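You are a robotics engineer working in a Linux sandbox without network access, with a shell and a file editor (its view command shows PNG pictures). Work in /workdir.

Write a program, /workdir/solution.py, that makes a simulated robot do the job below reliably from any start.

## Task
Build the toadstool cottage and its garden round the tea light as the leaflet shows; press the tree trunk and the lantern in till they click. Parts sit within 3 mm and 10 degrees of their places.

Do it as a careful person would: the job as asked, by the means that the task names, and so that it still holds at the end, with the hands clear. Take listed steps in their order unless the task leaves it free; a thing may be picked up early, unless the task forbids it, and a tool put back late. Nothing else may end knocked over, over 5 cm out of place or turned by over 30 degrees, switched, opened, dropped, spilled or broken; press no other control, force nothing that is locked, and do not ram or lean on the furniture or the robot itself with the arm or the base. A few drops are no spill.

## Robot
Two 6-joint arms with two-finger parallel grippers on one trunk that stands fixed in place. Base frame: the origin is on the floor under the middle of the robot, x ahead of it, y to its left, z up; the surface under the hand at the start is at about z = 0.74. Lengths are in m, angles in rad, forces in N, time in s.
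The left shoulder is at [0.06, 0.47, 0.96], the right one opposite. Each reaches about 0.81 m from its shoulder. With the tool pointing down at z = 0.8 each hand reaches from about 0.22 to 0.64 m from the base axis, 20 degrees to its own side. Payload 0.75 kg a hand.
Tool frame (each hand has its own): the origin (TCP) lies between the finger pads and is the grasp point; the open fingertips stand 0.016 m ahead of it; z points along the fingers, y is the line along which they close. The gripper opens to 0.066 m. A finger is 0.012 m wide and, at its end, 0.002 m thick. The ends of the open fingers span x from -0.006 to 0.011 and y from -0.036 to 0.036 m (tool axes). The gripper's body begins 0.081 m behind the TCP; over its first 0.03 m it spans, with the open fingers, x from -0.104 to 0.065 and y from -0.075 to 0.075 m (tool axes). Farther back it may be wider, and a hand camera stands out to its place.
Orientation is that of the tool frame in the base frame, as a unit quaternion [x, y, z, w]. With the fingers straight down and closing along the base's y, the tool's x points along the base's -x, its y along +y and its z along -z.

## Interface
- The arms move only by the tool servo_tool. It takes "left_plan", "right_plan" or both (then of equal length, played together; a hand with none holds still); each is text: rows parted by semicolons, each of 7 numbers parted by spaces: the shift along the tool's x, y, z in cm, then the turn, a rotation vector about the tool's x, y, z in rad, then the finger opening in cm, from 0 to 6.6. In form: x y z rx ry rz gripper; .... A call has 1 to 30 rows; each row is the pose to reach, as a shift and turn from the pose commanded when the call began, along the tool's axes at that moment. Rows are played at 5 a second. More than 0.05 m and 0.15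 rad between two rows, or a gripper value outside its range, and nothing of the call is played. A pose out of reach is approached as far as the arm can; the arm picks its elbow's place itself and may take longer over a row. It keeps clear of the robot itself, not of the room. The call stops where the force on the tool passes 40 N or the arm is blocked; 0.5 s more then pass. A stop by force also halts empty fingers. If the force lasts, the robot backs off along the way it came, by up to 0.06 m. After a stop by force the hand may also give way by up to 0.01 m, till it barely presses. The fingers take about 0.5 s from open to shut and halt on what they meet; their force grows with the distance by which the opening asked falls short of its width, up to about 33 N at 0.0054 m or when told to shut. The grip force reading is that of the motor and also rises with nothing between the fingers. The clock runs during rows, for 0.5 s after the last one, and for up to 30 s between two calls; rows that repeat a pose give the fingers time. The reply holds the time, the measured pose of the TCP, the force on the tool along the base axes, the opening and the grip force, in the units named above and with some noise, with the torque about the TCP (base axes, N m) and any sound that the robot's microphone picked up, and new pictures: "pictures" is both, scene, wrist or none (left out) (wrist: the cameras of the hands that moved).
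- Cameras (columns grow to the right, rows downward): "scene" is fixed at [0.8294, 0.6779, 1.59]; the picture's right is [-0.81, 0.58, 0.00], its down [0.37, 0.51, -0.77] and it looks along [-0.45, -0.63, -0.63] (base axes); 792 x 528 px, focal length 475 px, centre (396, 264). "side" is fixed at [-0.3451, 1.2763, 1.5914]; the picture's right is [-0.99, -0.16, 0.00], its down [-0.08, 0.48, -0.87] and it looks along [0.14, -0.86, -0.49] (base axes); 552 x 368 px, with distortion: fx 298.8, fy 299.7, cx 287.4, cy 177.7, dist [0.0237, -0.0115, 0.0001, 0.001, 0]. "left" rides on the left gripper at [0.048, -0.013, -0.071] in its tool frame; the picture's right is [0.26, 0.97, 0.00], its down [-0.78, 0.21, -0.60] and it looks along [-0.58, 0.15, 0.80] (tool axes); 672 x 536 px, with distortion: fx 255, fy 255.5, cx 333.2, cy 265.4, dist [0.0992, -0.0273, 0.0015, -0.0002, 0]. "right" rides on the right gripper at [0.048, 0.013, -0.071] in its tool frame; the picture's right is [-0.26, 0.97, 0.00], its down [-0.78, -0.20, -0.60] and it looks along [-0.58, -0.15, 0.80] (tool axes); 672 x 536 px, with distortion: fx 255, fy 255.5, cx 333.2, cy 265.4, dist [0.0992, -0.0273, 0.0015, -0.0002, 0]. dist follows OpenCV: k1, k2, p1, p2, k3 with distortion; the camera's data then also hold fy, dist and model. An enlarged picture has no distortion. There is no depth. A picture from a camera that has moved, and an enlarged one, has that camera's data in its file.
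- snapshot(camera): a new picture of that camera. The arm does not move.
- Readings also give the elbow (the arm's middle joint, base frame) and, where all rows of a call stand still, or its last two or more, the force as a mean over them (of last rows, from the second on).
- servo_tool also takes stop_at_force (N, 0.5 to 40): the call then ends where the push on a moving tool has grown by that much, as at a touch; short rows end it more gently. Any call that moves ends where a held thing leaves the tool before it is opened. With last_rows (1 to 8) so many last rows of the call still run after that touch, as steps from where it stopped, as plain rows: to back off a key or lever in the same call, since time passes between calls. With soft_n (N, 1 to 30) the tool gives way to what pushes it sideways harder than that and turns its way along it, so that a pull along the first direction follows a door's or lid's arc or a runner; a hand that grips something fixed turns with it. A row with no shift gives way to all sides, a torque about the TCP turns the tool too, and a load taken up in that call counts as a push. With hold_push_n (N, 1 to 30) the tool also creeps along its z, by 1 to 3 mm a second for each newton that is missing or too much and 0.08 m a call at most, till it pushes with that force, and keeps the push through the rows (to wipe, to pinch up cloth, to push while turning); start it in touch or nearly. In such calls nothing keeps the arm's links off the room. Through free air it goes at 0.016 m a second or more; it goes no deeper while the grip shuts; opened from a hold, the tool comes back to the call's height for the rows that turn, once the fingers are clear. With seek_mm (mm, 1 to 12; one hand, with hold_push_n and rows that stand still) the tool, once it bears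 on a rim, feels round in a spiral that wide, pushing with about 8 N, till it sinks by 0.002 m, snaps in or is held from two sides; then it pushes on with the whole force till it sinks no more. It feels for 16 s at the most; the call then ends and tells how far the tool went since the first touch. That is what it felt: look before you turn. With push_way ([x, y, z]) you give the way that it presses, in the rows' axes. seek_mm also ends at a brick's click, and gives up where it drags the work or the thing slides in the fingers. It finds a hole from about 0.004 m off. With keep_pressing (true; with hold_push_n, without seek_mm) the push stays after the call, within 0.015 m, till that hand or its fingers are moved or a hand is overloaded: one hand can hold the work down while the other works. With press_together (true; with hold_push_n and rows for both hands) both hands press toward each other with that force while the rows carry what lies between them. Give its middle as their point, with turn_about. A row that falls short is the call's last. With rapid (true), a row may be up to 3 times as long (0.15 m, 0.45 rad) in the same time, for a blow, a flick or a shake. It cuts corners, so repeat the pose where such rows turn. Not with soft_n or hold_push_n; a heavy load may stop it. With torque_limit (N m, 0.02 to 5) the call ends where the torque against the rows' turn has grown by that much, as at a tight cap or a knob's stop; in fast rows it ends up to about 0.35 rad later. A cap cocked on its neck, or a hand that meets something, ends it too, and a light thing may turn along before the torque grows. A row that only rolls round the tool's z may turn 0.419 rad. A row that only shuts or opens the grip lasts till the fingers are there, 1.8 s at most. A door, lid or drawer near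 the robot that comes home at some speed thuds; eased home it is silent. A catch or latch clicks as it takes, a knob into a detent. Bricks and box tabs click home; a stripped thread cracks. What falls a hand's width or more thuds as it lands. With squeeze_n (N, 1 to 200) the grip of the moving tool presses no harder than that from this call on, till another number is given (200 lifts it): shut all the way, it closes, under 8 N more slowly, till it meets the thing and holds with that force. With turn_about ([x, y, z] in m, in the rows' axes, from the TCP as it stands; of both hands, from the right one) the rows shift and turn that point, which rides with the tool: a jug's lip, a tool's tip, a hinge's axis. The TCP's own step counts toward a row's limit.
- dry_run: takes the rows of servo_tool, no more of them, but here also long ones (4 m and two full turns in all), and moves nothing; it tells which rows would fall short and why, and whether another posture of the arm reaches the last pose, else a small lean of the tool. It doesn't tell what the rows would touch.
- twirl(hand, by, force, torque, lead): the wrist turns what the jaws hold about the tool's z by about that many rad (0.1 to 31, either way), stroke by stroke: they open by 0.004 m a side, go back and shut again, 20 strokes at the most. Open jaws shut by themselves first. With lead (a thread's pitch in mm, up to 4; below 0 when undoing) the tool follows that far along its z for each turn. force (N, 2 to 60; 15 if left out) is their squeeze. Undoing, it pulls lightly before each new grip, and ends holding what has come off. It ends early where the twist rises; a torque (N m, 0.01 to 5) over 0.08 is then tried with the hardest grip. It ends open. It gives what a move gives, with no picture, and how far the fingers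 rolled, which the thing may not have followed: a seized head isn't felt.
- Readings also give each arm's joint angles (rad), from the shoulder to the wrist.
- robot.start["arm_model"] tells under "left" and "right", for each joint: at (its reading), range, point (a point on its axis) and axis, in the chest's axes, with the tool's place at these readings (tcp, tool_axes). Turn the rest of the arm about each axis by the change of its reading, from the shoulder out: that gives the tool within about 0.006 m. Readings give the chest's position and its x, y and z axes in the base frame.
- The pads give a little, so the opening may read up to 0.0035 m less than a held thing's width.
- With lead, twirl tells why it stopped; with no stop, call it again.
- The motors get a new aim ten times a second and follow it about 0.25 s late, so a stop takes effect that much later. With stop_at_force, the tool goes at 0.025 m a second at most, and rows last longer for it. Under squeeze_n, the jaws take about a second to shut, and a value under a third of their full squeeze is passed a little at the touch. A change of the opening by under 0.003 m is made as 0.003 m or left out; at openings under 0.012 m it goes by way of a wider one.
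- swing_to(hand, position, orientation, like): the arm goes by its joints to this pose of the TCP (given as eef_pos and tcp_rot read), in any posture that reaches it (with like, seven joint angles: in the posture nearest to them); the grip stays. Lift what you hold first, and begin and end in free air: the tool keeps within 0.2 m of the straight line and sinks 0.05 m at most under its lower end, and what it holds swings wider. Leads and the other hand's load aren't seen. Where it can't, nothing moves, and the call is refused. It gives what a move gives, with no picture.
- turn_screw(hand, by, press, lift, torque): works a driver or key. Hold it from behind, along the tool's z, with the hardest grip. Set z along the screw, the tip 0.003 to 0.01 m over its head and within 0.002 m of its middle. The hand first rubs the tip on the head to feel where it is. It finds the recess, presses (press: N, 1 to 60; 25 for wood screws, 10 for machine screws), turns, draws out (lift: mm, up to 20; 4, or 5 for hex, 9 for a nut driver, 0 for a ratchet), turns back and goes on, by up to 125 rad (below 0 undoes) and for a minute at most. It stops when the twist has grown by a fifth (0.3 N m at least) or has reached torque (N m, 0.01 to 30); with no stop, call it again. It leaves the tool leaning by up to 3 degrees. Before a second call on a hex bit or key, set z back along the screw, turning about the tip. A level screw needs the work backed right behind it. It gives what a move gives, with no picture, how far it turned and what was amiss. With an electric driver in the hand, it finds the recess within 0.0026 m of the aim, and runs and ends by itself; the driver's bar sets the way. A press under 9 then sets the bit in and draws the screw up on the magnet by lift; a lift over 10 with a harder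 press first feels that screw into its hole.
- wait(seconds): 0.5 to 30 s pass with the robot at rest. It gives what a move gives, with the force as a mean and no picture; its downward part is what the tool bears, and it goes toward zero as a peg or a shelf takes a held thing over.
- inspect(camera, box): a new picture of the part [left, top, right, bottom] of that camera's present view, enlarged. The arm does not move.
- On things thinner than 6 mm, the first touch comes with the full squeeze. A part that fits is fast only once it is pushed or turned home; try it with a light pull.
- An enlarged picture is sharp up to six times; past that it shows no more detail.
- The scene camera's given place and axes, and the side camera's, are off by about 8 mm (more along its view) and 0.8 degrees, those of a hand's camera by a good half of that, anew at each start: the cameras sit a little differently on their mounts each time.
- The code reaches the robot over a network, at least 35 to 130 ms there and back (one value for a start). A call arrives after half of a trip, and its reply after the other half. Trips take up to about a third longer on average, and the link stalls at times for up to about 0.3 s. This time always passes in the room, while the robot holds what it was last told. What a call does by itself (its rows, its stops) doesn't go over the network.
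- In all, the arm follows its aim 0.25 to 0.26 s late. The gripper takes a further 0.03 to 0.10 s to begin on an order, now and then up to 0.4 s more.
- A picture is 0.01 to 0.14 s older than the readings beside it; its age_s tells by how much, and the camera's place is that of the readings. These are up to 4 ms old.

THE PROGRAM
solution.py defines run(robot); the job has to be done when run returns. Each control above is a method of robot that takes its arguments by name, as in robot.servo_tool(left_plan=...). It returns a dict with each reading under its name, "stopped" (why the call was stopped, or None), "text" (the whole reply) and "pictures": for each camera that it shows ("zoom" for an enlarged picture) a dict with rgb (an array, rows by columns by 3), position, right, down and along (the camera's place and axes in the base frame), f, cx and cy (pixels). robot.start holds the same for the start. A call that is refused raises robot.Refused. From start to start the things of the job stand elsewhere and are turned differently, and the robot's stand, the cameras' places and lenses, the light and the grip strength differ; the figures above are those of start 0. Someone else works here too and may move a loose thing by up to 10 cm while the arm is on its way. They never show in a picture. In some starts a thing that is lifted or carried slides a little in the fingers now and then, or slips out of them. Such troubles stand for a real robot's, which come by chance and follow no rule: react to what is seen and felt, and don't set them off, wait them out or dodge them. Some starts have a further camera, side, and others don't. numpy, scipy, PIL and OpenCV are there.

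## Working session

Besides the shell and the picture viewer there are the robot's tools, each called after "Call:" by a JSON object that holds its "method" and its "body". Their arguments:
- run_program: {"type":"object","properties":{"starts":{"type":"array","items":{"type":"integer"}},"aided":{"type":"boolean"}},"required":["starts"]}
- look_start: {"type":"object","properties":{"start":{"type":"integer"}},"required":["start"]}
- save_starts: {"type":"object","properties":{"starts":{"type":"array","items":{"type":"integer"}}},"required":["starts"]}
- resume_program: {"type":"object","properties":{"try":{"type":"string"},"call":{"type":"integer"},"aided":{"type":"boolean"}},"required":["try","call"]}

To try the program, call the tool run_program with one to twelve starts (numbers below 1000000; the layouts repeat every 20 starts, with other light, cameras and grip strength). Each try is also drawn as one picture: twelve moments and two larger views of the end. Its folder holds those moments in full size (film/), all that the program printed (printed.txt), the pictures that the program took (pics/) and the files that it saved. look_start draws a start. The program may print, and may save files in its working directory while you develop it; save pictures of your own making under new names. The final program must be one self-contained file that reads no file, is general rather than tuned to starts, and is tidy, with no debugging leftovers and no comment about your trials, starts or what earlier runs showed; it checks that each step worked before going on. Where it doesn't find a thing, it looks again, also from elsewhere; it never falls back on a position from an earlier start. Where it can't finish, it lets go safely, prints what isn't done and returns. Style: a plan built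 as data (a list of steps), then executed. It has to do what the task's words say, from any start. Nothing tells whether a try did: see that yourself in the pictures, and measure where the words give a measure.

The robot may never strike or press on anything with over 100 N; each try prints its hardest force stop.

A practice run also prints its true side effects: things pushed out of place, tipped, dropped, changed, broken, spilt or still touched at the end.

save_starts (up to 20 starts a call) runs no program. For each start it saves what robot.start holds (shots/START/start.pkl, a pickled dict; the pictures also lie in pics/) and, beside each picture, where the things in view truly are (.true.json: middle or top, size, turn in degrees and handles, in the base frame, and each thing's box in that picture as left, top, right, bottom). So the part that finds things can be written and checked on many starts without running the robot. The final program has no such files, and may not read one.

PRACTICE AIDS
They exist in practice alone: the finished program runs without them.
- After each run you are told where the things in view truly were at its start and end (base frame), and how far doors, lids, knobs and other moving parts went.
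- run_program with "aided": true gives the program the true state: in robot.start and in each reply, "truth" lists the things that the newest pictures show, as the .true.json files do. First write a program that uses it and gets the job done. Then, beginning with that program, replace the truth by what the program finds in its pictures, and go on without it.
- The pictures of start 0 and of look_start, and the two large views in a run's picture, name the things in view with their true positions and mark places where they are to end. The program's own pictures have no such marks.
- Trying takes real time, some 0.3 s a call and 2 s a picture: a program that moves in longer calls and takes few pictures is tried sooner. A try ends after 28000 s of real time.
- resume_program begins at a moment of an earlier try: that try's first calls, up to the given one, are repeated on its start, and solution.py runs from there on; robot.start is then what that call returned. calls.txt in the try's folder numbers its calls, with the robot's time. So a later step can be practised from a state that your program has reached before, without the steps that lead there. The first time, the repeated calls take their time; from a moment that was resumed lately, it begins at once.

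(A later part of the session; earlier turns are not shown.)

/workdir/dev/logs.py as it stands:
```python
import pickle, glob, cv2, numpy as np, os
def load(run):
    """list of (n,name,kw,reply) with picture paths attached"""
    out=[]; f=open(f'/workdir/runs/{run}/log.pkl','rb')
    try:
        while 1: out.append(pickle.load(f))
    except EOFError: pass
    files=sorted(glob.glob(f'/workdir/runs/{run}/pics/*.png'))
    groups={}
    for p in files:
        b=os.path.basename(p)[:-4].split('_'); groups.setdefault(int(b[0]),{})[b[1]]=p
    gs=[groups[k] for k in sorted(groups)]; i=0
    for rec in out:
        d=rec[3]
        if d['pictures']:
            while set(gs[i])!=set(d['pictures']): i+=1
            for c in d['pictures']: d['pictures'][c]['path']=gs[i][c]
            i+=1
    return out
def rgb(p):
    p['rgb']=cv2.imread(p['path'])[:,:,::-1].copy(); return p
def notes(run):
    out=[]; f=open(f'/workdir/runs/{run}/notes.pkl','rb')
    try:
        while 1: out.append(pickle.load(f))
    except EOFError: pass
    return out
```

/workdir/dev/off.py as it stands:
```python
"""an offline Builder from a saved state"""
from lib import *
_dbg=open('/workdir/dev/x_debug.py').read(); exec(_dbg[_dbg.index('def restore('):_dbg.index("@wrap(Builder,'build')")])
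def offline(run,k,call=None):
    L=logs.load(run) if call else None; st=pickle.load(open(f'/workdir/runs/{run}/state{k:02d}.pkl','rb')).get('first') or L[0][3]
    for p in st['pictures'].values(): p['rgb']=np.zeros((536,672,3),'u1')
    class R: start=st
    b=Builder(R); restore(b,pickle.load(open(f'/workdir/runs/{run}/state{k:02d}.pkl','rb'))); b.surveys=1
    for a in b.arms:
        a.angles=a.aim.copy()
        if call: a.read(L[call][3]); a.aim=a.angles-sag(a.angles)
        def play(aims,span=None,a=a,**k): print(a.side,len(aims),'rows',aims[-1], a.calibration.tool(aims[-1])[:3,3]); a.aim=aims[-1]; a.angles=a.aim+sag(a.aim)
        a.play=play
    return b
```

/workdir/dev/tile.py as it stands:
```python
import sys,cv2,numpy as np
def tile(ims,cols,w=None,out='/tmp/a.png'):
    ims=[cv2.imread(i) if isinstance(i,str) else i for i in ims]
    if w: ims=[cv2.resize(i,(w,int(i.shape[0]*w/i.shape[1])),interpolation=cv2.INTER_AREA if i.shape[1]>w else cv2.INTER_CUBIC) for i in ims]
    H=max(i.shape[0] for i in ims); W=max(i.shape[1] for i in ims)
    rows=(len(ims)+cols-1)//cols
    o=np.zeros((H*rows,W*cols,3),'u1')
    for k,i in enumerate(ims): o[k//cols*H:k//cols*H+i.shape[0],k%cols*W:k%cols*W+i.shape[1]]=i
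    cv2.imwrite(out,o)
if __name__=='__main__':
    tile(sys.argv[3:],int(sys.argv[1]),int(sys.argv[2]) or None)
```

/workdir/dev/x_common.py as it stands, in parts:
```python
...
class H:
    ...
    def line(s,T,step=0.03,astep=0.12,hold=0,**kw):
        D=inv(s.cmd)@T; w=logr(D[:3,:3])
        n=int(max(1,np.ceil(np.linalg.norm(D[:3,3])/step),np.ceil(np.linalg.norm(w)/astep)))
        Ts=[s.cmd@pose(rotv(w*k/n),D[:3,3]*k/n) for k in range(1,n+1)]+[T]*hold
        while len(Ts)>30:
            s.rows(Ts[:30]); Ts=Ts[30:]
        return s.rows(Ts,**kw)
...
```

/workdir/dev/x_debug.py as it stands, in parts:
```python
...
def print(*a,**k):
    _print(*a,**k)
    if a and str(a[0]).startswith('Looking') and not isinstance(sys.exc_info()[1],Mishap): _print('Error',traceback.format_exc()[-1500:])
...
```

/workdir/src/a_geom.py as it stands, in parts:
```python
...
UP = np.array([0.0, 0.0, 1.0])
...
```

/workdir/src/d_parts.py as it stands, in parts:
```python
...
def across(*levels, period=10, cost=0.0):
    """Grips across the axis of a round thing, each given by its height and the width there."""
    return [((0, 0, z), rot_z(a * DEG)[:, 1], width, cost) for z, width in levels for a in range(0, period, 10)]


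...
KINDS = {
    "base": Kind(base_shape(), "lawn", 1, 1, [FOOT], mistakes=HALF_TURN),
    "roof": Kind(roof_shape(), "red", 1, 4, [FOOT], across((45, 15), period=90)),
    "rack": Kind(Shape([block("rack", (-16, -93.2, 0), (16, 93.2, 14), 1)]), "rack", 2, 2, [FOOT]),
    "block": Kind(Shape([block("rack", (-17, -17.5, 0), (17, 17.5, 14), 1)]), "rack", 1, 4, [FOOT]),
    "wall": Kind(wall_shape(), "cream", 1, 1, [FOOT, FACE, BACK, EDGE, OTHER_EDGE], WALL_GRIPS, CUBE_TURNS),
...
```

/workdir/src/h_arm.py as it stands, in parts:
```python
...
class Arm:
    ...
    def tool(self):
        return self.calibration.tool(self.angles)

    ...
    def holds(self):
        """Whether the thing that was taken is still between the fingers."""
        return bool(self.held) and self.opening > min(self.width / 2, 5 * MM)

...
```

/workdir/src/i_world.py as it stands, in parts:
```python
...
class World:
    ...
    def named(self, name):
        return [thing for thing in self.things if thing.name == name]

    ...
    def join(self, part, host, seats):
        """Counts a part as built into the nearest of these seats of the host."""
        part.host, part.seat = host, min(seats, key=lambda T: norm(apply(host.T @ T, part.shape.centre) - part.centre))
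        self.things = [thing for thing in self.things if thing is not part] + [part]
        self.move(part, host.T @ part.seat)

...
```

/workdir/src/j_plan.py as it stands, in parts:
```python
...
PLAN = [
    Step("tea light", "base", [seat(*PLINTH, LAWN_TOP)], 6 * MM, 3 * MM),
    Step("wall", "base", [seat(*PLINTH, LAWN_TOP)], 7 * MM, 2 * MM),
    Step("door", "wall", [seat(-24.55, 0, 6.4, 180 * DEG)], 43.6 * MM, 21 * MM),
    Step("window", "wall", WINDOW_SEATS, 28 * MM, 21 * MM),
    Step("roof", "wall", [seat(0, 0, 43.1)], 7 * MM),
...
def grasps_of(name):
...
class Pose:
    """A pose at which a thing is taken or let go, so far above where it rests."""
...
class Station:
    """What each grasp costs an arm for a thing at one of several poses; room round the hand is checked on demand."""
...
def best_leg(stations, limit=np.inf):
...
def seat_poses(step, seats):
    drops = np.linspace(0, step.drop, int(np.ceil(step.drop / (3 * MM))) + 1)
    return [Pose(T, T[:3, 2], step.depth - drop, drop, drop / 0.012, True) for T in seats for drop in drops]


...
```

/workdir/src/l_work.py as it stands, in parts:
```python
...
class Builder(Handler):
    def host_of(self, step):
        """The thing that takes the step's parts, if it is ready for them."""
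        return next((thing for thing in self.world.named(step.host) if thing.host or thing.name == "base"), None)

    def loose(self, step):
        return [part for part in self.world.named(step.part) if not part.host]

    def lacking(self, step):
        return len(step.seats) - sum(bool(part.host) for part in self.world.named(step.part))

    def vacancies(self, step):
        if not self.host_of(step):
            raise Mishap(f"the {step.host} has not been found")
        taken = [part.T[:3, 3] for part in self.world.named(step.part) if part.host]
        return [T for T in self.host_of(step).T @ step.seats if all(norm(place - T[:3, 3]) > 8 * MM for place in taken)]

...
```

```bash
cd /workdir; for s in 27 32 ; do echo == $s; awk '/===== 1[0-9] lantern/{f=1} f' runs/025_start$s/printed.txt | grep -E "PICK|PLACE|press|TEXT|fingers|height|held|Looking|Once" | cut -c1-220 | head -42; done
```

```text
== 27
[736] PICK lantern right [ 390.93 -236.49    6.83] tilt 35 w 17.0 open 28.0 q [0.25 0.52 2.09 1.05 0.75 0.98]
[737]   TEXT ['stopped in row 9 (left hand): the arm was blocked (hand on the other arm); the commanded pose is now the measured one'] {}
Looking anew, as the left arm was stopped: stopped in row 9 (left hand): the arm was blocked (hand on the other arm); the commanded pose is now the measured one.
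[740]   TEXT ['stopped in row 7 (left hand): the arm was blocked (hand on the other arm); the commanded pose is now the measured one'] {}
Looking anew, as the left arm was stopped: stopped in row 7 (left hand): the arm was blocked (hand on the other arm); the commanded pose is now the measured one.
[771] PICK lantern right [ 390.9  -236.61    6.88] tilt 35 w 17.0 open 28.0 q [0.25 0.52 2.09 1.04 0.75 0.99]
[784]   fingers right span 0.0 opening 15.1 grip 20.8
[784]   held  pad in thing [-0.85 -0.34 51.53]
[786] PLACE lantern [454.8  -12.56  10.3 ] tilt 52 drop 0 open 27.6 q [ 0.59  0.96  1.1   1.03  1.15 -1.85]
[792]     height 54.2 aside 19.44 turn 4.5
[798]     height 17.3 aside 0.07 turn 0.7
[802]     height 7.0 aside 0.23 turn 0.8
[806]     height 1.6 aside 0.97 turn 1.4
[808]   press [-0.01  0.02 -3.87] F [-2.74 -2.45  5.29] M [ 0.   -0.07 -0.05] moved [-0.06 -0.1  -0.  ] lag [-10.52  43.17  49.62 -42.39  -9.78   5.44]
[809]   press [-0.02  0.04 -7.75] F [1.66 0.96 7.29] M [0.09 0.01 0.01] moved [-0.76  0.01 -0.62] lag [ -9.55  46.29  54.07 -53.17  -9.57   6.31]
[810]   press [ -0.03   0.06 -11.62] F [-2.39 -2.06  8.83] M [ 0.14 -0.05 -0.06] moved [-0.93 -1.08 -3.19] lag [-11.77  49.35  53.16 -54.41 -12.15   5.94]
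[811]   press [ -0.04   0.08 -15.5 ] F [ 1.27  0.64 11.42] M [0.09 0.05 0.  ] moved [-1.04 -1.59 -3.71] lag [-10.59  56.52  57.77 -63.12 -11.76   7.4 ]
[812]   TEXT ['stopped in row 4 (right hand): the held thing left the tool; the commanded pose is now the measured one'] {}
Looking anew, as the right arm was stopped: stopped in row 4 (right hand): the held thing left the tool; the commanded pose is now the measured one.
Looking anew, as the base has not been found again.
Looking anew, as the base has not been found again.
Looking anew, as the base has not been found again.
Looking anew, as the base has not been found again.
Looking anew, as the base has not been found again.
Looking anew, as the base has not been found again.
== 32
[823] PICK lantern left [362.93  68.95   6.65] tilt 34 w 17.0 open 28.0 q [-0.68  0.61  1.89 -1.15  0.52 -1.24]
[836]   fingers left span 0.0 opening 15.2 grip 18.1
[836]   held  pad in thing [-0.11 -0.18 52.74]
[838] PLACE lantern [494.27 -61.84   8.78] tilt 53 drop 0 open 27.7 q [-1.03  0.97  1.08  1.09  0.58 -1.5 ]
[844]     height 22.3 aside 1.20 turn 1.2
[850]     height 16.2 aside 0.47 turn 1.2
[854]     height 9.8 aside 1.93 turn 1.1
[858]     height 5.4 aside 0.50 turn 0.5
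[862]     height 0.7 aside 0.47 turn 1.7
[864]   press [-0.03 -0.03 -3.87] F [-2.02  4.    4.26] M [-0.02  0.   -0.08] moved [ 0.3 -0.1 -0. ] lag [-2.95 19.52  7.07 -2.02  0.64 -9.32]
[865]   press [-0.05 -0.07 -7.75] F [ 0.34 -0.39  6.68] M [-0.04 -0.08 -0.06] moved [-0.21  0.92 -0.92] lag [-0.62 27.81 10.05 -8.85  4.41 -4.08]
[866]   press [ -0.08  -0.1  -11.62] F [-0.37  0.63  8.39] M [-0.01 -0.09 -0.01] moved [-0.68  1.5  -3.82] lag [ -0.6   31.92  10.9  -19.23   1.35   2.3 ]
[867]   TEXT ['stopped in row 5 (left hand): the held thing left the tool; the commanded pose is now the measured one'] {}
Looking anew, as the left arm was stopped: stopped in row 5 (left hand): the held thing left the tool; the commanded pose is now the measured one.
[897] PICK lantern right [493.51 -58.43  38.92] tilt 22 w 17.0 open 28.0 q [ 0.76  0.76  1.23 -0.    0.75 -0.02]
[908]   fingers right span 0.0 opening 15.2 grip 17.9
[908]   held  pad in thing [-1.77 -0.59 53.66]
[908] PLACE lantern [493.5  -58.36   9.73] tilt 22 drop 0 open 27.7 q [ 0.77  0.76  1.24 -0.05  0.74  0.11]
[912]     height 0.8 aside 0.27 turn 0.8
[916]     height 0.8 aside 0.67 turn 1.9
[918]   press [-0.02 -0.01 -3.87] F [-4.35 -4.14  2.66] M [ 0.07 -0.08  0.  ] moved [-0.64 -0.44  0.19] lag [ -2.35  15.87   2.36   8.68  -2.08 -11.42]
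[919]   press [-0.05 -0.03 -7.75] F [0.76 0.79 7.5 ] M [ 0.04 -0.09  0.01] moved [-0.27  0.06 -0.28] lag [-1.56 27.5   5.34  3.79 15.34 -6.75]
[920]   press [ -0.07  -0.04 -11.62] F [-1.38 -1.14  7.9 ] M [ 0.   -0.06  0.02] moved [-1.35 -1.16 -2.91] lag [-0.6  28.95  8.57  0.25  9.21 -3.12]
[921]   press [ -0.1   -0.06 -15.5 ] F [1.6  1.14 9.13] M [ 0.11 -0.03  0.02] moved [-1.94 -1.95 -6.13] lag [-0.43 32.95 13.52  2.41 13.24 -6.1 ]
[922]   TEXT ['stopped in row 3 (right hand): the held thing left the tool; the commanded pose is now the measured one'] {}
Looking anew, as the right arm was stopped: stopped in row 3 (right hand): the held thing left the tool; the commanded pose is now the measured one.
[954] PICK lantern right [493.4  -58.42  39.02] tilt 23 w 17.0 open 28.0 q [ 0.76  0.76  1.24 -0.01  0.74 -0.01]
[968]   fingers right span 0.0 opening 15.2 grip 18.2
[968]   held  pad in thing [-1.4   0.12 53.64]
[968] PLACE lantern [493.48 -58.04   9.9 ] tilt 22 drop 0 open 27.7 q [ 0.75  0.76  1.24  0.04  0.75 -0.14]
[972]     height 0.9 aside 0.62 turn 0.9
[976]     height 0.9 aside 0.58 turn 0.7
[978]   press [-0.02 -0.01 -3.87] F [-0.38 -0.88  4.57] M [-0.03 -0.02 -0.01] moved [0. 0. 0.] lag [ 1.62 16.16  8.79 -0.9  -4.71 -1.16]
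[979]   press [-0.05 -0.02 -7.75] F [1.24 0.41 5.77] M [-0.04  0.02  0.  ] moved [ 0.43  0.33 -0.09] lag [ 0.99 20.85 12.45 -3.72  1.53  0.51]
[980]   press [ -0.07  -0.03 -11.62] F [-1.03 -0.86  8.44] M [ 0.07 -0.1   0.02] moved [-0.83 -1.28 -2.91] lag [-0.42 27.17 12.41 -3.26  5.7   6.3 ]
[981]   press [ -0.09  -0.05 -15.5 ] F [2.11 2.3  9.1 ] M [-0.02  0.1  -0.05] moved [-2.32 -2.11 -6.02] lag [-0.06 32.93 10.57 -2.94 13.86  7.01]
[982]   TEXT ['stopped in row 3 (right hand): the held thing left the tool; the commanded pose is now the measured one'] {}
Looking anew, as the right arm was stopped: stopped in row 3 (right hand): the held thing left the tool; the commanded pose is now the measured one.
[1014] PICK lantern right [493.29 -58.17  39.11] tilt 23 w 17.0 open 28.0 q [ 0.76  0.76  1.25 -0.    0.74 -0.03]
[1023]   fingers right span 0.0 opening 15.2 grip 17.7
[1023]   held  pad in thing [-1.56 -0.22 52.6 ]
[1023] PLACE lantern [493.62 -58.19   9.79] tilt 22 drop 0 open 27.7 q [ 0.75  0.76  1.24  0.04  0.74 -0.14]
```

```bash
cd /workdir; cat > /tmp/g.py <<'E'
import sys; sys.path.insert(0,'/workdir/dev')
import logs, numpy as np, glob
for run in ['025_start27','025_start32','025_start25','025_start30']:
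    L=logs.load(run)
    for i,(n,name,kw,r) in enumerate(L):
        if kw.get('squeeze_n')==200:
            side='left' if 'left_plan' in kw else 'right'
            print(run,n,[ (round(L[j][3][side+'_gripper_force'],1), round(L[j][3][side+'_opening']*1e3,1)) for j in range(i-1,min(i+7,len(L)))])
E
dev/py /tmp/g.py
```

```text
Traceback (most recent call last):
  File "/tmp/g.py", line 5, in <module>
    for i,(n,name,kw,r) in enumerate(L):
          ^^^^^^^^^^^^^
ValueError: too many values to unpack (expected 4)
```

```bash
cd /workdir; cat dev/lib.py; grep -n "class Logged" -A32 dev/*.py | head -60; sed -i 's/for i,(n,name,kw,r) in enumerate(L):/for i,(n,name,kw,r,*_) in enumerate(L):/' /tmp/g.py; dev/py /tmp/g.py
```

```text
"""loads the src modules into one namespace"""
import glob,sys,os,pickle,json,time
sys.path.insert(0,'/workdir/dev')
for _f in sorted(glob.glob('/workdir/src/*.py')): exec(compile(open(_f).read(),_f,'exec'))
from tile import tile
import logs
np.set_printoptions(precision=2,suppress=True,linewidth=200)
KIND={'electric tea light':'tea light','cottage wall':'wall','brown door panel':'door','blue window panel':'window','red toadstool roof':'roof','white roof spot':'spot','large tree tier':'large tier','medium tree tier':'medium tier','small tree tier':'small tier','white fence':'fence','tree trunk':'trunk'}
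def truth(start): return json.load(open(f'/workdir/shots/{start%20}/pics/000_scene.true.json'))['things']
def all_truth(start):
    out=[]
    for f in sorted(glob.glob(f'/workdir/shots/{start%20}/pics/*.true.json')):
        for t in json.load(open(f))['things']:
            if not any(o['name']==t['name'] and np.allclose(o['centre'],t['centre'],atol=2e-3) for o in out): out.append(t)
    return out
def origin(start):
    """base centre on the mat top, in the robot's frame"""
    t=[t for t in all_truth(start) if t['name']=='tree trunk'][0]['centre']
    return np.array([round(t[0]-0.12+0.05,3),round(t[1]+0.3,3),0.749])
def truth_pose(t,o):
    k=KIND[t['name']]; yaw=t['yaw']*DEG+(np.pi/2 if k in('wall','window','fence') else -np.pi/2 if k=='door' else 0)
    return k,pose(rot_z(yaw),np.r_[t['centre'][:2],t['foot_top_z'][0]]-o)
def upright(v,P,size,px=400):
    P=np.array(P,float); z=P-v.eye; d=norm(z); z/=d; x=np.cross(z,UP) if abs(z[2])<0.97 else np.cross(np.cross(z,[0,-1.,0]),z); x=unit(x); y=np.cross(z,x)
    w=View(dict(right=[1,0,0],down=[0,1,0],along=[0,0,1],position=[0,0,0],rgb=np.zeros((px,px,3),'u1'),f=px*d/size,cx=px/2,cy=px/2),pose(np.c_[x,y,z],v.eye))
    uv=np.stack(np.meshgrid(np.arange(px),np.arange(px)),-1).reshape(-1,2)
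    w.rgb=sample(v.rgb,v.project(w.eye+w.rays(uv)).reshape(px,px,2),cv2.INTER_CUBIC); w.balance=v.balance; return w
def draw(v,bodies,im=None,col=(0,255,0),r=7,sp=5):
    im=v.rgb[:,:,::-1].copy() if im is None else im
    for b in bodies:
        P=b.shape.outline(inverse(v.T)@b.T,sp/v.focal[0])[0]
        for p in v.project(apply(b.T,P)): cv2.circle(im,tuple(np.int32(p*8)),r,col,-1,cv2.LINE_AA,3)
    return im
def closeups():
    V=pickle.load(open('/workdir/dev/V.pkl','rb')); o=origin(0)
    return [(n,side,View(logs.rgb(dict(p)),shifted(T,-o))) for n,side,p,T in V]
def show_edges(v,b,others=(),reach=1e-3,px=380,size=None,label=None):
    w=upright(v,b.centre,size or b.shape.radius*2.1,px); im=w.rgb[:,:,::-1].copy(); e=find_edges(v,b,reach,others)
    if e is not None:
        for p,q,s,ql in zip(w.project(e.points),w.project(e.points+e.outward*e.offset[:,None]),e.support,e.quality):
            cv2.circle(im,tuple(np.int32(p*8)),9,(0,255,0) if s>0.5 else (0,200,255) if s>0.25 else (0,0,255) if ql>0.25 else (255,0,255),-1,cv2.LINE_AA,3)
            if ql>0.25: cv2.line(im,tuple(np.int32(p*8)),tuple(np.int32(q*8)),(255,255,0),1,cv2.LINE_AA,3)
    if label is not None: cv2.putText(im,str(label),(5,20),0,0.6,(0,0,255),2)
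    return im
SHAPES={k:v.shape for k,v in KINDS.items()}
def survey_views(run,n=24):
    """replays the survey pictures of a run: arms, {side: views}"""
    L=logs.load(run); st=L[0][3]
    for p in st['pictures'].values(): logs.rgb(p)
    class R: start=st
    arms={s:Arm(R,s) for s in('left','right')}; V={s:[] for s in arms}
    for rec in L[1:]:
        for s in arms:
            if s in rec[3]['pictures'] and sum(map(len,V.values()))<n:
                logs.rgb(rec[3]['pictures'][s]); arms[s].read(rec[3]); V[s].append(arms[s].look())
    for s in arms:
        for v in V[s]: arms[s].locate(v)
    return arms,V
def world_of(start,run=None):
    w=pickle.load(open(f'/workdir/dev/w_{start%20}.pkl','rb')); W=World(w['mat'],[Body(Shape([solid('white',p/MM)]),np.eye(4)) for p in w['stand']]); W.things=[Thing(n,T) for n,T in w['things']]
    if run is None: return W,w
    arms,V=survey_views(run); arms['right'].calibration.shift(w['cells'])
    for v in V['right']: arms['right'].locate(v)
    return W,V['left']+V['right']
dev/x_common.py:11:class Logged:
dev/x_common.py-12-    def __init__(s,robot):
dev/x_common.py-13-        s.robot=robot; s.start=robot.start; s.Refused=robot.Refused; s.f=open('log.pkl','wb'); s.n=0; s.put('start',{},robot.start,0)
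dev/x_common.py-14-    def put(s,name,kw,r,dt):
dev/x_common.py-15-        d={k:v for k,v in r.items() if k!='pictures'}
dev/x_common.py-16-        d['pictures']={c:{a:b for a,b in p.items() if a!='rgb'} for c,p in (r.get('pictures') or {}).items()}
dev/x_common.py-17-        pickle.dump((s.n,name,kw,d,dt),s.f); s.f.flush(); s.n+=1
dev/x_common.py-18-    def __getattr__(s,name):
dev/x_common.py-19-        def call(**kw):
dev/x_common.py-20-            t=time.time(); r=getattr(s.robot,name)(**kw); s.put(name,kw,r,time.time()-t); return r
dev/x_common.py-21-        return call
dev/x_common.py-22-class H:
dev/x_common.py-23-    def __init__(s,robot,side):
dev/x_common.py-24-        s.r=robot; s.side=side; s.take(robot.start); s.cmd=s.T.copy(); s.open=0.066
dev/x_common.py-25-    def take(s,r):
dev/x_common.py-26-        s.T=pose(Rot.from_quat(r[s.side+'_tcp_rot']).as_matrix(),r[s.side+'_eef_pos']); s.q=np.array(r[s.side+'_joint angles']); s.last=r
dev/x_common.py-27-    def rows(s,Ts,opens=None,**kw):
dev/x_common.py-28-        txt=[]
dev/x_common.py-29-        for i,T in enumerate(Ts):
dev/x_common.py-30-            D=inv(s.cmd)@T
dev/x_common.py-31-            txt.append(' '.join(f'{v:.4f}' for v in [*(D[:3,3]*100),*logr(D[:3,:3]),100*(s.open if opens is None else opens[i])]))
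dev/x_common.py-32-        r=s.r.servo_tool(**{s.side+'_plan':'; '.join(txt)},**kw); s.cmd=Ts[-1].copy(); s.take(r)
dev/x_common.py-33-        if opens is not None: s.open=opens[-1]
dev/x_common.py-34-        return r
dev/x_common.py-35-    def line(s,T,step=0.03,astep=0.12,hold=0,**kw):
dev/x_common.py-36-        D=inv(s.cmd)@T; w=logr(D[:3,:3])
dev/x_common.py-37-        n=int(max(1,np.ceil(np.linalg.norm(D[:3,3])/step),np.ceil(np.linalg.norm(w)/astep)))
dev/x_common.py-38-        Ts=[s.cmd@pose(rotv(w*k/n),D[:3,3]*k/n) for k in range(1,n+1)]+[T]*hold
dev/x_common.py-39-        while len(Ts)>30:
dev/x_common.py-40-            s.rows(Ts[:30]); Ts=Ts[30:]
dev/x_common.py-41-        return s.rows(Ts,**kw)
dev/x_common.py-42-    def err(s):
dev/x_common.py-43-        return np.round((s.T[:3,3]-s.cmd[:3,3])*1000,1), np.round(np.degrees(logr(s.T[:3,:3]@s.cmd[:3,:3].T)),2)
--
dev/x_log.py:3:class Logged:
dev/x_log.py-4-    def __init__(s,robot):
dev/x_log.py-5-        s.robot=robot; s.start=robot.start; s.Refused=robot.Refused; s.f=open('log.pkl','wb'); s.n=0; s.put('start',{},robot.start,0)
dev/x_log.py-6-    def put(s,name,kw,r,dt):
dev/x_log.py-7-        d={k:v for k,v in r.items() if k!='pictures'}
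dev/x_log.py-8-        d['pictures']={c:{a:b for a,b in p.items() if a!='rgb'} for c,p in (r.get('pictures') or {}).items()}
dev/x_log.py-9-        for p in (r.get('pictures') or {}).values(): p['call']=s.n
dev/x_log.py-10-        pickle.dump((s.n,name,kw,d,dt),s.f); s.f.flush(); s.last_move=s.n if 'left_opening' in r else s.last_move; s.n+=1
dev/x_log.py-11-    def __getattr__(s,name):
dev/x_log.py-12-        def call(**kw):
dev/x_log.py-13-            t=time.time(); r=getattr(s.robot,name)(**kw); s.put(name,kw,r,time.time()-t); return r
dev/x_log.py-14-        return call
dev/x_log.py-15-def note(robot,tag,**data):
dev/x_log.py-16-    with open('notes.pkl','ab') as f: pickle.dump((robot.n-1,tag,data),f)
dev/x_log.py-17-np.set_printoptions(precision=2,suppress=True,linewidth=200)Traceback (most recent call last):
  File "/tmp/g.py", line 8, in <module>
    print(run,n,[ (round(L[j][3][side+'_gripper_force'],1), round(L[j][3][side+'_opening']*1e3,1)) for j in range(i-1,min(i+7,len(L)))])
                         ~~~~~~~^^^^^^^^^^^^^^^^^^^^^^^
KeyError: 'right_gripper_force'
```

```bash
cd /workdir; cat > /tmp/g.py <<'E'
import sys; sys.path.insert(0,'/workdir/dev')
import logs, numpy as np, glob
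for run in ['025_start27','025_start32','025_start25','025_start30','025_start36','025_start39']:
    L=logs.load(run)
    for i,(n,name,kw,r,*_) in enumerate(L):
        if kw.get('squeeze_n')==200:
            side='left' if 'left_plan' in kw else 'right'
            print(run,n,[ (round(L[j][3][side+'_gripper_force'],1), round(L[j][3][side+'_opening']*1e3,1)) for j in range(i-1,min(i+7,len(L))) if side+'_opening' in L[j][3]])
E
dev/py /tmp/g.py; grep -h "fingers" runs/025_start*/printed.txt | awk '{print $NF}' | sort -n | awk '{a[NR]=$1} END{print a[1],a[int(NR*.1)],a[int(NR/2)],a[int(NR*.9)],a[NR]}'
```

```text
025_start27 503 [(32.3, 12.5), (32.1, 12.5), (32.0, 12.5), (32.1, 12.5), (32.0, 12.5), (31.8, 12.5), (0.1, 25.5)]
025_start27 807 [(20.0, 15.1), (20.0, 15.1), (19.4, 15.1), (19.9, 15.1), (20.0, 15.1), (24.4, 0.0), (0.1, 27.8)]
025_start32 544 [(28.5, 12.3), (28.2, 12.3), (27.6, 12.3), (27.9, 12.3), (28.3, 12.3), (0.0, 25.3), (0.1, 25.3)]
025_start32 863 [(18.2, 15.0), (18.2, 15.0), (18.6, 15.2), (18.0, 15.2), (21.9, 0.0), (0.0, 27.7), (0.0, 27.9)]
025_start32 917 [(18.7, 15.2), (18.0, 15.2), (18.1, 15.2), (17.4, 15.2), (17.5, 15.2), (22.0, 0.0), (0.0, 27.9)]
025_start32 977 [(17.8, 15.2), (17.9, 15.2), (18.1, 15.2), (17.8, 15.2), (17.9, 15.2), (22.0, 0.0), (0.0, 27.9)]
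025_start32 1032 [(17.9, 15.2), (17.7, 15.2), (17.6, 15.2), (18.4, 15.2), (21.3, 0.0), (0.0, 27.9), (0.0, 27.9)]
025_start32 1086 [(18.7, 15.2), (18.7, 15.2), (18.5, 15.2), (17.8, 15.2), (17.9, 15.2), (21.7, 0.0), (0.1, 27.9)]
025_start32 1156 [(17.9, 15.2), (17.1, 15.2), (17.9, 15.2), (17.8, 15.2), (28.0, 12.8), (25.4, 10.8), (27.8, 8.8)]
025_start25 544 [(33.2, 12.4), (32.4, 12.4), (33.1, 12.4), (32.7, 12.6), (32.8, 12.6), (0.1, 25.5), (0.2, 25.5)]
025_start25 961 [(32.7, 15.0), (33.3, 15.0), (32.8, 15.0), (32.7, 15.0), (32.8, 15.0), (0.0, 27.9), (0.1, 27.9)]
025_start30 549 [(33.7, 12.2), (32.7, 12.2), (32.6, 12.2), (32.9, 12.2), (33.2, 12.2), (0.1, 25.2), (0.1, 25.2)]
025_start30 915 [(32.8, 14.8), (32.8, 14.8), (33.6, 14.8), (32.9, 14.8), (0.0, 27.8), (0.0, 27.8)]
025_start36 549 [(26.9, 12.4), (27.2, 12.4), (27.5, 12.4), (27.1, 12.4), (26.8, 12.4), (0.1, 25.4), (0.0, 25.4)]
025_start36 901 [(17.5, 15.1), (17.5, 15.1), (17.3, 15.1), (17.1, 14.9), (20.5, 0.0), (0.0, 27.9), (0.0, 27.9)]
025_start36 959 [(17.5, 15.3), (16.3, 15.3), (17.3, 15.3), (17.7, 15.3), (16.7, 15.1), (19.3, 0.0), (0.1, 27.9)]
025_start36 1034 [(17.8, 15.1), (17.4, 15.1), (17.4, 15.1), (17.3, 15.1), (21.0, 0.0), (0.0, 27.9), (0.1, 27.9)]
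025_start36 1091 [(17.7, 15.1), (17.9, 15.1), (18.0, 15.1), (17.6, 15.1), (17.5, 15.1), (21.4, 0.0), (0.1, 27.9)]
025_start36 1149 [(17.3, 15.1), (17.4, 15.1), (17.4, 15.1), (17.3, 15.1), (17.1, 14.9), (21.2, 0.0), (0.1, 27.9)]
025_start36 1206 [(17.2, 15.1), (17.7, 15.1), (16.7, 15.1), (17.1, 15.1), (17.2, 15.1), (21.1, 0.0), (0.0, 27.9)]
025_start36 1258 [(16.9, 15.1), (16.8, 15.1), (16.1, 15.1), (17.0, 15.1), (17.1, 15.1), (20.7, 0.0), (0.0, 27.9)]
025_start39 838 [(16.8, 12.7), (17.0, 12.7), (16.6, 12.7), (16.6, 12.7), (17.0, 12.7), (0.1, 25.7), (0.1, 25.7)]
025_start39 1249 [(19.3, 15.1), (19.1, 15.1), (18.7, 15.1), (19.1, 15.1), (18.8, 15.1), (0.0, 28.1), (0.0, 28.1)]
fingers. 16.2 18.1 19.9 23.2
```

```bash
cd /workdir; cat > /tmp/g.py <<'E'
import sys; sys.path.insert(0,'/workdir/dev')
import logs, numpy as np, glob
for run in ['025_start27','025_start32','025_start25','025_start39']:
    L=logs.load(run)
    for i,(n,name,kw,r,*_) in enumerate(L):
        if kw.get('squeeze_n')==20:
            side='left' if 'left_plan' in kw else 'right'
            s=[]
            for j in range(i,len(L)):
                if side+'_opening' in L[j][3]:
                    f=L[j][3][side+'_gripper_force']
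                    if f<2: break
                    mv='' if side+'_plan' in L[j][2] else 'o'
                    s.append('%.0f%s'%(f,mv)+('S' if L[j][2].get('squeeze_n')==200 else ''))
            print(run[-2:],n,side[0],'%.1f'%(L[i][3][side+'_opening']*1e3),' '.join(s[:34]))
E
dev/py /tmp/g.py | cut -c1-170
```

```text
27 44 l 15.1 19 19 19 19
27 66 l 28.1 18 18 18 18 18o 18 19 18 19 18o 18 18o
27 99 l 55.1 18 18 17 18 18
27 116 l 55.4 18 18 18 18 18o 18 18 18 18 19 18o 18 18 18 18o 18 19o 18 18o
27 158 l 13.0 18 18 18 19 19o 18 18 18 19 19o 19 18o 19 19o
27 195 l 13.0 19 19 19 19o 19 19 19 19 18o 19 19o 19 18o
27 234 l 13.0 17 18 18 17o 18 18 18 18 18 18 17o 17 17o 18 18o
27 272 r 13.8 18 18 18 18 18o 18 18 18o 18 18o
27 302 l 15.1 19 19 19 18o 19 19 19 20 19o 19 19o 19 19o
27 340 l 15.1 19 18 19 19 19o 18 19 19 19 20 18o 19 18 19 20 19o 18 19 19 19o 19 20 19 19o 20 19o 20 19o
27 400 l 15.3 17 17 18 18 17o 17 18 17 18 17 18 18o 17 18o 17 18o
27 440 l 15.3 20 20 20 21 20o 20 20 20 20 20 20o 20 21o 20 20o
27 481 r 12.7 18 19 18 19o 18 19 19 18 19o 19 18o 19 19o 32S 32 32 32 32 32
27 525 l 43.7 18 18 19 18 19o 19 19 19 19 18o 19 19 19 18o 19 18o 18 18o
27 569 r 33.5 19 19 19 19o 19 18 19 19 18 19 19o 19 19 19o 19 18o 18 18o
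27 612 l 23.9 18 18 19 19 19o 18 18 19 18 19o 18 19o 19 18o
27 651 r 6.0 20 19 20 20o 20 20 20 20 20o 20 20o 19 20o
27 690 r 39.0 18 19 18 19 19
27 709 l 35.6 18 19 19 19 19o 18 19 18 19 19o 19 18o 19 19o
27 784 r 15.1 21 20 20 21 20o 20 20 20 20 20o 20 20o 20 20o 20S 20 19 20 20 24
32 42 r 15.0 19 19 19 19
32 59 l 28.2 17 16 16 17 16o 17 17 17 17 17 17 16o 17 17o
32 97 l 55.4 17 17 17 17 17o 17 17 17 17o 17 17o 17 17o 16 17 17 16
32 140 r 13.2 17 18 18 17 17o 18 18 17 18 18 18 18 18 18o 18 18o 17 18o
32 192 r 13.2 18 18 18 18o 18 18 18 18 18 17 18 18 18o 18 18o 17 17o
32 238 l 13.2 18 18 18 18o 18 18 18 18 18o 18 18o 18 18o
32 303 r 13.6 16 16 17 17 17o 17 17 17 17o 17 16 17 17 17 17 17 17o 17 17o 17 16o
32 352 l 15.4 18 18 18 18o 18 18 18 18 18 18 18 18 18 18o 19 18o 18 18o
32 394 l 15.2 17 17 17 18o 18 18 18 18 17o 18 18 18 18 18 18o 18 18o 18 18o
32 442 l 15.4 18 18 17 17o 18 17 17o 17 18o
32 474 r 15.4 18 18 18 18 18o 18 18 18 17 18 17 18o 17 17o 18 18o
32 522 r 12.5 17 17 16 17o 17 17 17 17 17o 17 17o 17 17o 28S 28 28 28 28
32 565 l 43.3 17 16 17 17 17
32 583 r 43.3 17 17 17 17o 17 16 17 16 16o 16 17o 16 16o
32 623 r 33.2 16 17 16 17o 16 16 16 16 16o 16 16o 16 16o
32 661 l 23.8 17 17 17 17 16o 17 17 17 17 17 17o 17 17 17o 17 17 17 16o 16 17 16 16 17 17 17 17 17 17o 17 16 16 17 17o 17
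32 731 r 6.2 17 17 18 17o 17 17 17 17 17 17o 17 17o 17 17o
32 771 r 38.9 16 17 17 17 17
32 793 l 39.2 17 17 17 16 17o 17 17 17 17 17 16 16 17o 17 16o 16 16o
32 836 l 15.2 18 18 19 18 19o 18 18 18 19 18o 18 18o 18 18o 18 18o 18S 18 19 18 22
32 908 r 15.2 18 18o 18 18 19o 19S 18 18 17 18 22
32 968 r 15.2 18 18o 18 18 18o 18S 18 18 18 18 22
32 1023 r 15.2 18 18o 18 18 18o 18S 18 18 18 21
32 1077 r 15.2 18 18o 18 18 19o 19S 19 18 18 18 22
32 1147 r 15.2 18 17o 18 18 18o 18S 17 18 18 28 25 28
25 51 r 28.2 18 18 18 18o 19 19 19 19 18 18 19 18o 18 19o
25 85 l 55.4 19 19 19 18 18o 19 20 19 19 19o 19 18 19 19 19 19o 19 19o 19 19o
25 131 l 13.1 19 19 18 18 18o 18 18 18 18 18 18 18 18 18 18 18o 18 19 18 18 18 18 18 18 18o 18 18o 18 18o
25 186 l 13.1 18 18 18 18o 19 18 18 18 18 18o 18 18o 17 18o
25 230 r 13.1 19 20 19 20 20o 19 20 20 20 19 19 20 20o 19 19o 20 19o
25 270 r 13.8 19 19 19 18 19o 18 19 18o 19 19o
25 305 l 15.1 19 19 20 20o 20 19 19 19 19 19 20 19 19 19o 20 19 19 20 19 19o 19 20 20 19 19 20 20 19 19 19o 20 19 20 19
25 394 l 15.0 20 20 20 20o 19 19 19 19 20 20 19 19 19 19 19o 19 20 20o 19 20o 19 19o
25 446 l 15.3 19 20 20 20o 19 20 19o 19 19o
25 479 l 15.1 19 20 19 20 20o 20 19 20 20 19 20 20 20 20o 19 20o 20 20o
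25 521 r 12.8 20 19 19 19o 18 19 20 19 19 19o 19 19o 19 19o 33S 32 33 33 33
25 572 l 43.3 20 20 20 20
25 597 r 43.9 19 18 19 19o 19 20 19o 19 20o
25 628 r 33.3 18 19 18 18o 18 18 18 19 19o 19 18o 18 18o 18 18o
25 671 l 24.0 19 20 19 19 19o 19 19 18 19 18 19 19 18 19 19o 19 19 19 20 19o 19 19 19 18 20o 19 19 19o 19 19o 19 18o 19 19
25 772 r 23.5 19 20 19 19o 19 19 19 20 20 19 19 20 20 20 20o 20 20 19 19 20 19o 19 19o 19 19o
25 823 r 6.0 20 20 20 20o 19 20 20 20 20 20 20o 20 21 20 20 20 20o 20 20o 20 20o
25 872 r 39.1 18 17 17 18 18
25 893 l 35.7 19 19 18 18 19o 19 19 18 18o 18 18o 19 19o 19 19o
25 938 l 15.1 19 19 19 19 18o 19 19 19 19 19o 19 19o 19 19o 33S 33 33 33 33
39 47 l 28.1 18 18 18 18o 18 18 18 18 18 18 18 18o 18 18o
39 89 l 55.4 19 18 18 18o 18 18 18 18 18 18 18 18o 18 18o 18 18o
39 143 l 13.2 20 20 19 20o 20 19 20 20 20 20o 20 20o 19 20o
39 192 l 25.4 18 18 18 18
39 219 l 25.4 18 18 18 18 18o 18 18 18o 17 18o
39 249 l 13.0 20 20 20 20o 21 20 20 20 20o 20 20o 20 19o
39 288 r 13.8 18 18 18 18 18o 18 18 18o 18 18o
39 327 l 14.9 19 19 19 19o 19 19 19 19 19 19 19 19 19 19o 18 19o 19 19o
39 372 l 14.9 21 21 20 20o 20 21 20 20 21 20 20 20 21o 21 20 20 20 21 20 21 20o 20 20o 20 20o
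39 468 l 14.9 18 18 18 18 18o 18 19 19 19 18 18 18 18 19 18o 18 18o 19 18o
39 519 l 15.1 20 20 20 20 20o 20 20 20 20 20o 20 20o 20 20 20 20o 19 20 20 20 20o 19 20o 19 20 20 20o 20 19 20 20 20 20 20
39 770 l 15.4 18 19 18 18 18o 18 19 19 18 19 19 18 18 18 18o 19 18o 19 18o
39 815 r 12.7 17 17 17 17o 17 17 17 17 17 17o 17 17o 17 17o 17S 17 17 17 17
39 856 l 43.5 18 18 18 18 18o 17 18 18 18 18 18 18 19 18 18 18o 18 18 18 18 18 18 18o 18 18 18 18 18 18o 18 18o 18 18o
39 919 r 33.2 18 18 18 18o 18 18 18 18 18 18 18o 19 18o 18 18o 19 18o
39 963 l 24.0 19 18 18 18 18o 18 17 18 18 18 18o 18 17o 18 18o
39 1003 r 5.9 22 22 22 22o 22o 22 22 22 22 22 22 21 21 22 22 22o 22 22 21 22 22 22o 22 21o 22 22 21 22o 22 21o 22 22o
39 1067 r 39.2 18 18 18 18
39 1111 r 39.2 18 18 18 18
39 1130 l 38.9 18 18 18 18 18o 18 18 18 18 19 18 18 19o 18 18o 19 18o 19 18 18 19o 18 19 18 18 18o 18 19 18 19 18 18 18 19
39 1226 r 15.1 20 19 19 19 20o 19 18 19 20 19o 19 19o 19 19o 19S 19 19 19 19
```

```bash
cd /workdir; cat > /tmp/g.py <<'E'
import sys,glob,re
for d in sorted(glob.glob('/workdir/runs/02[2-5]_start*'),key=lambda d:(int(d.split('start')[1])%20,d)):
    cur='';out=[]
    for l in open(d+'/printed.txt'):
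        m=re.search(r'PLACE (\D+) \[(.*?)\] tilt (\d+)',l)
        if m:
            cur=m[1]
            if cur in('trunk','lantern'): out.append('| %s t%s'%(cur[0].upper(),m[3]))
        elif cur in('trunk','lantern'):
            m=re.search(r'press \[.*?\] F \[(.*?)\].*moved \[(.*?)\]',l)
            if m: out.append('%.0f(%.1f)'%(float(m[1].split()[2]),float(m[2].split()[2])))
            elif 'heard' in l: out.append('SNAP')
            elif 'left the tool' in l and 'TEXT' in l: out.append('SLIP')
    print(d.split('/')[-1],' '.join(out)[:260])
E
dev/py /tmp/g.py; cat dev/t_plan.py
```

```text
022_start0 | T t27 SNAP 5(-1.1) 7(-0.0) 9(-0.1) 15(-0.2) 16(0.1) 20(-0.3) 20(-3.9) 23(-7.3) | T t26 SNAP | T t28 | T t0 | T t9 | T t45 4(0.1) 7(-0.1) SNAP 10(-1.0) 14(0.0) 19(-0.2) 20(0.0) 21(-1.8) 21(-9.7) | T t40 | T t40 | T t50 SLIP
024_start20 | T t30 6(-0.1) SNAP 7(-1.0) | L t38 5(0.1) 7(-0.3) 9(-0.1) SNAP 12(-1.5)
022_start1 
024_start21 | T t13 SNAP | L t46 SNAP
023_start2 
024_start22 | T t33 5(0.0) SNAP 9(-1.1) | L t53 5(-0.0) 7(-0.3) SNAP 9(-1.0)
022_start3 | T t32 5(0.0) 7(-0.1) SNAP 10(-1.4) 10(-1.5) 14(-8.5) 19(-1.1) 23(-0.1) 28(-0.0) | T t33 | T t31 | T t0
024_start23 | T t32 5(-0.0) SNAP 7(-0.8) | L t6 | L t46 4(0.0) 8(0.0) SNAP 9(-1.1)
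022_start4 | T t31 | T t0 | T t66 5(-0.1) 7(-0.1) SNAP 11(-1.1) 12(-1.8) 13(-5.5) 22(-1.9) 25(-0.1) 29(0.0) | T t67 SLIP | T t39 | T t39 SLIP SLIP SLIP SNAP
024_start24 | T t30 5(0.0) 8(-0.2) SNAP 9(-0.5) | L t44 6(-0.1) 6(0.1) SNAP 10(-1.0)
023_start5 
025_start25 | T t28 5(-0.0) 6(0.0) SNAP 11(-1.0) | L t56 4(-0.2) 7(-0.2) SNAP 11(-1.1)
022_start6 
025_start26 
022_start7 
025_start27 | T t20 7(0.0) 7(0.0) 9(-0.2) SNAP 14(-0.6) | L t52 5(-0.0) 7(-0.6) 9(-3.2) 11(-3.7) SLIP
022_start8 
024_start28 | T t19 SNAP | L t60 5(-0.0) 7(-0.7) 8(-0.1) 10(-5.9) SNAP 9(-11.4)
022_start9 
025_start29 | T t34 SNAP 3(-1.2) | L t68 5(-0.1) 7(-0.2) SNAP 8(-0.9)
022_start10 
025_start30 | T t24 6(-0.0) 8(0.0) SNAP 9(-1.1) | L t45 6(-0.1) SNAP 7(-1.1)
022_start11 | T t5 4(0.2) 8(-0.3) SNAP 8(-1.1) 12(-0.5) 13(-4.7) 15(-3.9) 19(-5.2) 24(-0.2) | T t6 | T t6 | T t5 SNAP SNAP
024_start31 | T t2 | T t14 6(0.0) 8(-0.2) 10(-0.1) SNAP 15(-1.1) | L t1 | L t45 5(0.0) 6(-0.1) SNAP 8(-1.4)
022_start12 
025_start32 | L t35 | T t23 7(-0.1) 6(-0.0) SNAP 9(-0.9) | L t53 4(-0.0) 7(-0.9) 8(-3.8) SLIP | L t22 3(0.2) 8(-0.3) 8(-2.9) 9(-6.1) SLIP | L t22 5(0.0) 6(-0.1) 8(-2.9) 9(-6.0) SLIP | L t22 4(-0.1) 6(-0.1) 8(-2.5) SLIP | L t23 5(-0.3) 6(-0.0) 7(-0.3) 9(-7.1) SLIP | L t23 
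022_start13 | T t22 5(-0.1) 8(-0.1) 8(0.1) 12(-1.5) SNAP 13(-6.4) 17(-4.3) 23(-0.1) 31(-0.2) | T t21 | T t21 | T t0
024_start33 | T t24 SNAP 4(-1.6)
023_start14 
025_start34 | T t15 SNAP | L t10 | L t45 5(0.0) 7(-0.1) 9(-2.4) SNAP 9(-3.7)
023_start15 
025_start35 | T t24 6(-0.0) SNAP 8(-1.2) | L t41 | L t45 5(-0.0) 7(-0.3) 11(-0.2) 11(-5.1) SNAP 12(-5.3)
023_start16 
025_start36 | T t31 5(0.0) 7(-0.1) SNAP 13(-0.9) | L t53 4(-0.1) 7(-0.2) 9(-1.8) SLIP | L t31 5(-0.0) 8(-0.2) 9(-0.9) 9(-7.8) SLIP | L t51 4(-0.1) 7(-0.5) 9(-1.4) SLIP | L t30 5(0.0) 6(-0.0) 7(-2.5) 10(-7.8) SLIP | L t30 5(0.1) 6(-0.1) 8(-2.5) 11(-4.7) SLIP | L t30 6(-0.5
023_start17 
025_start37 | T t31 5(0.1) SNAP 8(-1.6) | L t44 4(0.1) SNAP 6(-1.1)
023_start18 
025_start38 | T t23 6(0.0) SNAP 7(-1.2)
023_start19 
025_start39 | T t32 5(-0.0) 6(0.0) SNAP 9(-1.1) | L t52 5(-0.1) 7(-0.3) SNAP 10(-1.3)
# t_plan.py [layout ...]: plans the whole job on surveyed worlds
from off import *
def tilt(h): return '%.0f%s'%(np.degrees(np.arccos(-h.tool[2,2])),'' if h.tool[2,0]<=0.02 else 'u')
def simulate(b,label,stop=None,brief=2.9):
    line=[]; t0=time.time(); W=b.world
    def grasp(arm,part,hold): arm.part=part; line.append('GATHER %s %s%s'%(part.name,arm.side[0].upper(),tilt(hold)))
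    b.grasp=grasp; b.lift=lambda *a:0; b.put_down=lambda arm,poses:(setattr(arm.part,'T',poses[0].T),setattr(arm.part,'moves',1))
    b.gather(PLAN); line.append('[%.0fs]'%(time.time()-t0))
    for step in PLAN:
        n=0
        while b.lacking(step):
            t1=time.time(); seats=b.vacancies(step); goals=seat_poses(step,seats); n+=1
            try:
                if n>10: raise Mishap()
                th,l=b.choose(step,goals); h=l.holds[-1]; th.T=h.pose.T
                if l.cost>brief or not h.pose.final: line.append(f"{step.part[:4]}:{l.cost:.1f}{l.arm.side[0].upper()}{tilt(l.holds[0])}>{tilt(h)}"+('~' if not h.pose.final else f"d{h.pose.drop*1e3:.0f}" if h.pose.drop else '')+(f"[{time.time()-t1:.0f}s]" if time.time()-t1>6 else ''))
                if not h.pose.final: th.moves+=1; continue
            except Mishap as e:
                loose=b.loose(step)
                if stop and loose: return step,loose,goals
                line.append(step.part.upper()+(':NONE' if loose else ':MISSING'))
                if not loose: loose=[Thing(step.part,np.eye(4))]; W.things.append(loose[0])
                th=loose[0]; th.T=seats[0]
            W.join(th,b.host_of(step),step.seats)
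    print(label,'%.0fs'%(time.time()-t0),' '.join(line))
if __name__=='__main__':
    for s in sys.argv[1:]: simulate(offline('good',int(s)),s)
```

```bash
cd /workdir; ls runs/good | head -30; cat > /tmp/g.py <<'E'
import sys; sys.path.insert(0,'/workdir/dev')
from off import *
def tilt(h): return '%.0f%s'%(np.degrees(np.arccos(-h.tool[2,2])),'' if h.tool[2,0]<=0.02 else 'u')
shape=KINDS['lantern'].shape
def grasps(grips):
    KINDS['lantern'].grips=grips; grasps_of.cache_clear(); return grasps_of('lantern')
G={k:grasps(across(v)) for k,v in dict(foot=(15,12.1),p21=(21,6.4),p24=(24,6.4),p28=(28,6.4),lamp=(44,13.4),rim=(53,17)).items()}
for s in range(20):
    b=offline('good',s); W=b.world
    for step in PLAN[:-1]:
        while b.lacking(step):
            seats=b.vacancies(step); th=b.loose(step)[0]; th.T=seats[0]; W.join(th,b.host_of(step),step.seats)
    step=PLAN[-1]; part=b.loose(step)[0]; poses=seat_poses(step,b.vacancies(step)); line=[]
    for k,g in G.items():
        l=min((best_leg([Station(W,a,part,g,poses,0.5)]) for a in b.arms),key=cost_of)
        l2=min((best_leg([Station(W,a,part,g,p,0.5) for p in ([Pose(part.T,UP)],poses)]) for a in b.arms),key=cost_of)
        line.append('%s %s/%s'%(k,'%.1f%s%s'%(l.cost,l.arm.side[0],tilt(l.holds[0])) if l.holds else '-','%.1f'%l2.cost if l2.holds else '-'))
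    B=W.named('base')[0].T
    print(s,(B[:2,3]*1e3).round(),'%.0f'%np.degrees(np.arctan2(B[1,0],B[0,0])),' | '.join(line))
E
dev/py /tmp/g.py
```

```text
state00.pkl
state01.pkl
state02.pkl
state03.pkl
state04.pkl
state05.pkl
state06.pkl
state07.pkl
state08.pkl
state09.pkl
state10.pkl
state11.pkl
state12.pkl
state13.pkl
state14.pkl
state15.pkl
state16.pkl
state17.pkl
state18.pkl
state19.pkl
0 [520.  -0.] -0 foot 2.3r8/- | p21 3.5r37u/4.0 | p24 -/- | p28 4.6r52u/- | lamp 0.9r52u/1.2 | rim 0.0r23/0.5
1 [470. -90.] -0 foot 1.1r0/- | p21 3.5r38u/5.8 | p24 -/- | p28 4.6r53u/5.7 | lamp 0.9r52u/1.7 | rim 0.0r0/1.6
2 [580.   0.] 0 foot 3.4r15/- | p21 3.6r37u/5.0 | p24 -/- | p28 4.6r52u/5.2 | lamp 1.0r52u/1.4 | rim 0.1r30/1.2
3 [520.  60.] -0 foot 3.3r15/- | p21 3.6r38u/- | p24 -/- | p28 4.7l53u/- | lamp 1.0l53u/- | rim 0.1r30/-
4 [530.  50.] -0 foot 3.5r15/- | p21 3.6r37u/5.2 | p24 -/- | p28 4.7r52u/5.2 | lamp 1.0r52u/1.4 | rim 0.1r30/1.3
5 [530.  10.] 0 foot 2.4r7/- | p21 3.5r37u/6.6 | p24 -/- | p28 4.6r52u/5.6 | lamp 0.9r52u/1.7 | rim 0.0r22/1.7
6 [540.  -0.] 0 foot 2.2r7/- | p21 3.6r37u/6.1 | p24 -/- | p28 4.7r52u/6.2 | lamp 0.9r52u/2.3 | rim 0.0r22/2.1
7 [480.  50.] -0 foot 2.6r7/- | p21 3.6r37u/5.0 | p24 -/- | p28 4.6r52u/5.2 | lamp 1.0r53u/1.5 | rim 0.0r22/1.4
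8 [480.  10.] -0 foot 1.4r0/- | p21 3.5r37u/4.9 | p24 -/- | p28 4.6r52u/5.6 | lamp 0.9r52u/1.6 | rim 0.0r15/1.6
9 [580.   0.] 0 foot 3.4r15/- | p21 3.6r37u/8.4 | p24 -/- | p28 4.6r52u/5.7 | lamp 1.0r52u/2.9 | rim 0.1r30/4.5
10 [520.  -0.] 0 foot 2.4r8/- | p21 3.5r38u/5.2 | p24 -/- | p28 4.6r53u/5.2 | lamp 0.9r53u/1.4 | rim 0.0r23/1.3
11 [ 470. -100.] -0 foot 1.1r0/- | p21 3.6r37u/7.9 | p24 -/- | p28 4.6r52u/7.1 | lamp 0.9r53u/- | rim 0.0r0/-
12 [530.  10.] 0 foot 2.3r7/- | p21 3.6r37u/- | p24 -/- | p28 4.6r52u/- | lamp 1.0r52u/- | rim 0.0r22/-
13 [530.   0.] 0 foot 2.3r7/- | p21 3.6r38u/- | p24 -/- | p28 4.7r52u/- | lamp 0.9r52u/2.6 | rim 0.0r22/3.2
14 [480. -50.] 0 foot 1.1r0/- | p21 3.5r38u/- | p24 -/- | p28 4.6r53u/- | lamp 0.9r52u/- | rim 0.0r7/-Traceback (most recent call last):
  File "/tmp/g.py", line 12, in <module>
    seats=b.vacancies(step); th=b.loose(step)[0]; th.T=seats[0]; W.join(th,b.host_of(step),step.seats)
                                ~~~~~~~~~~~~~^^^
IndexError: list index out of range
```

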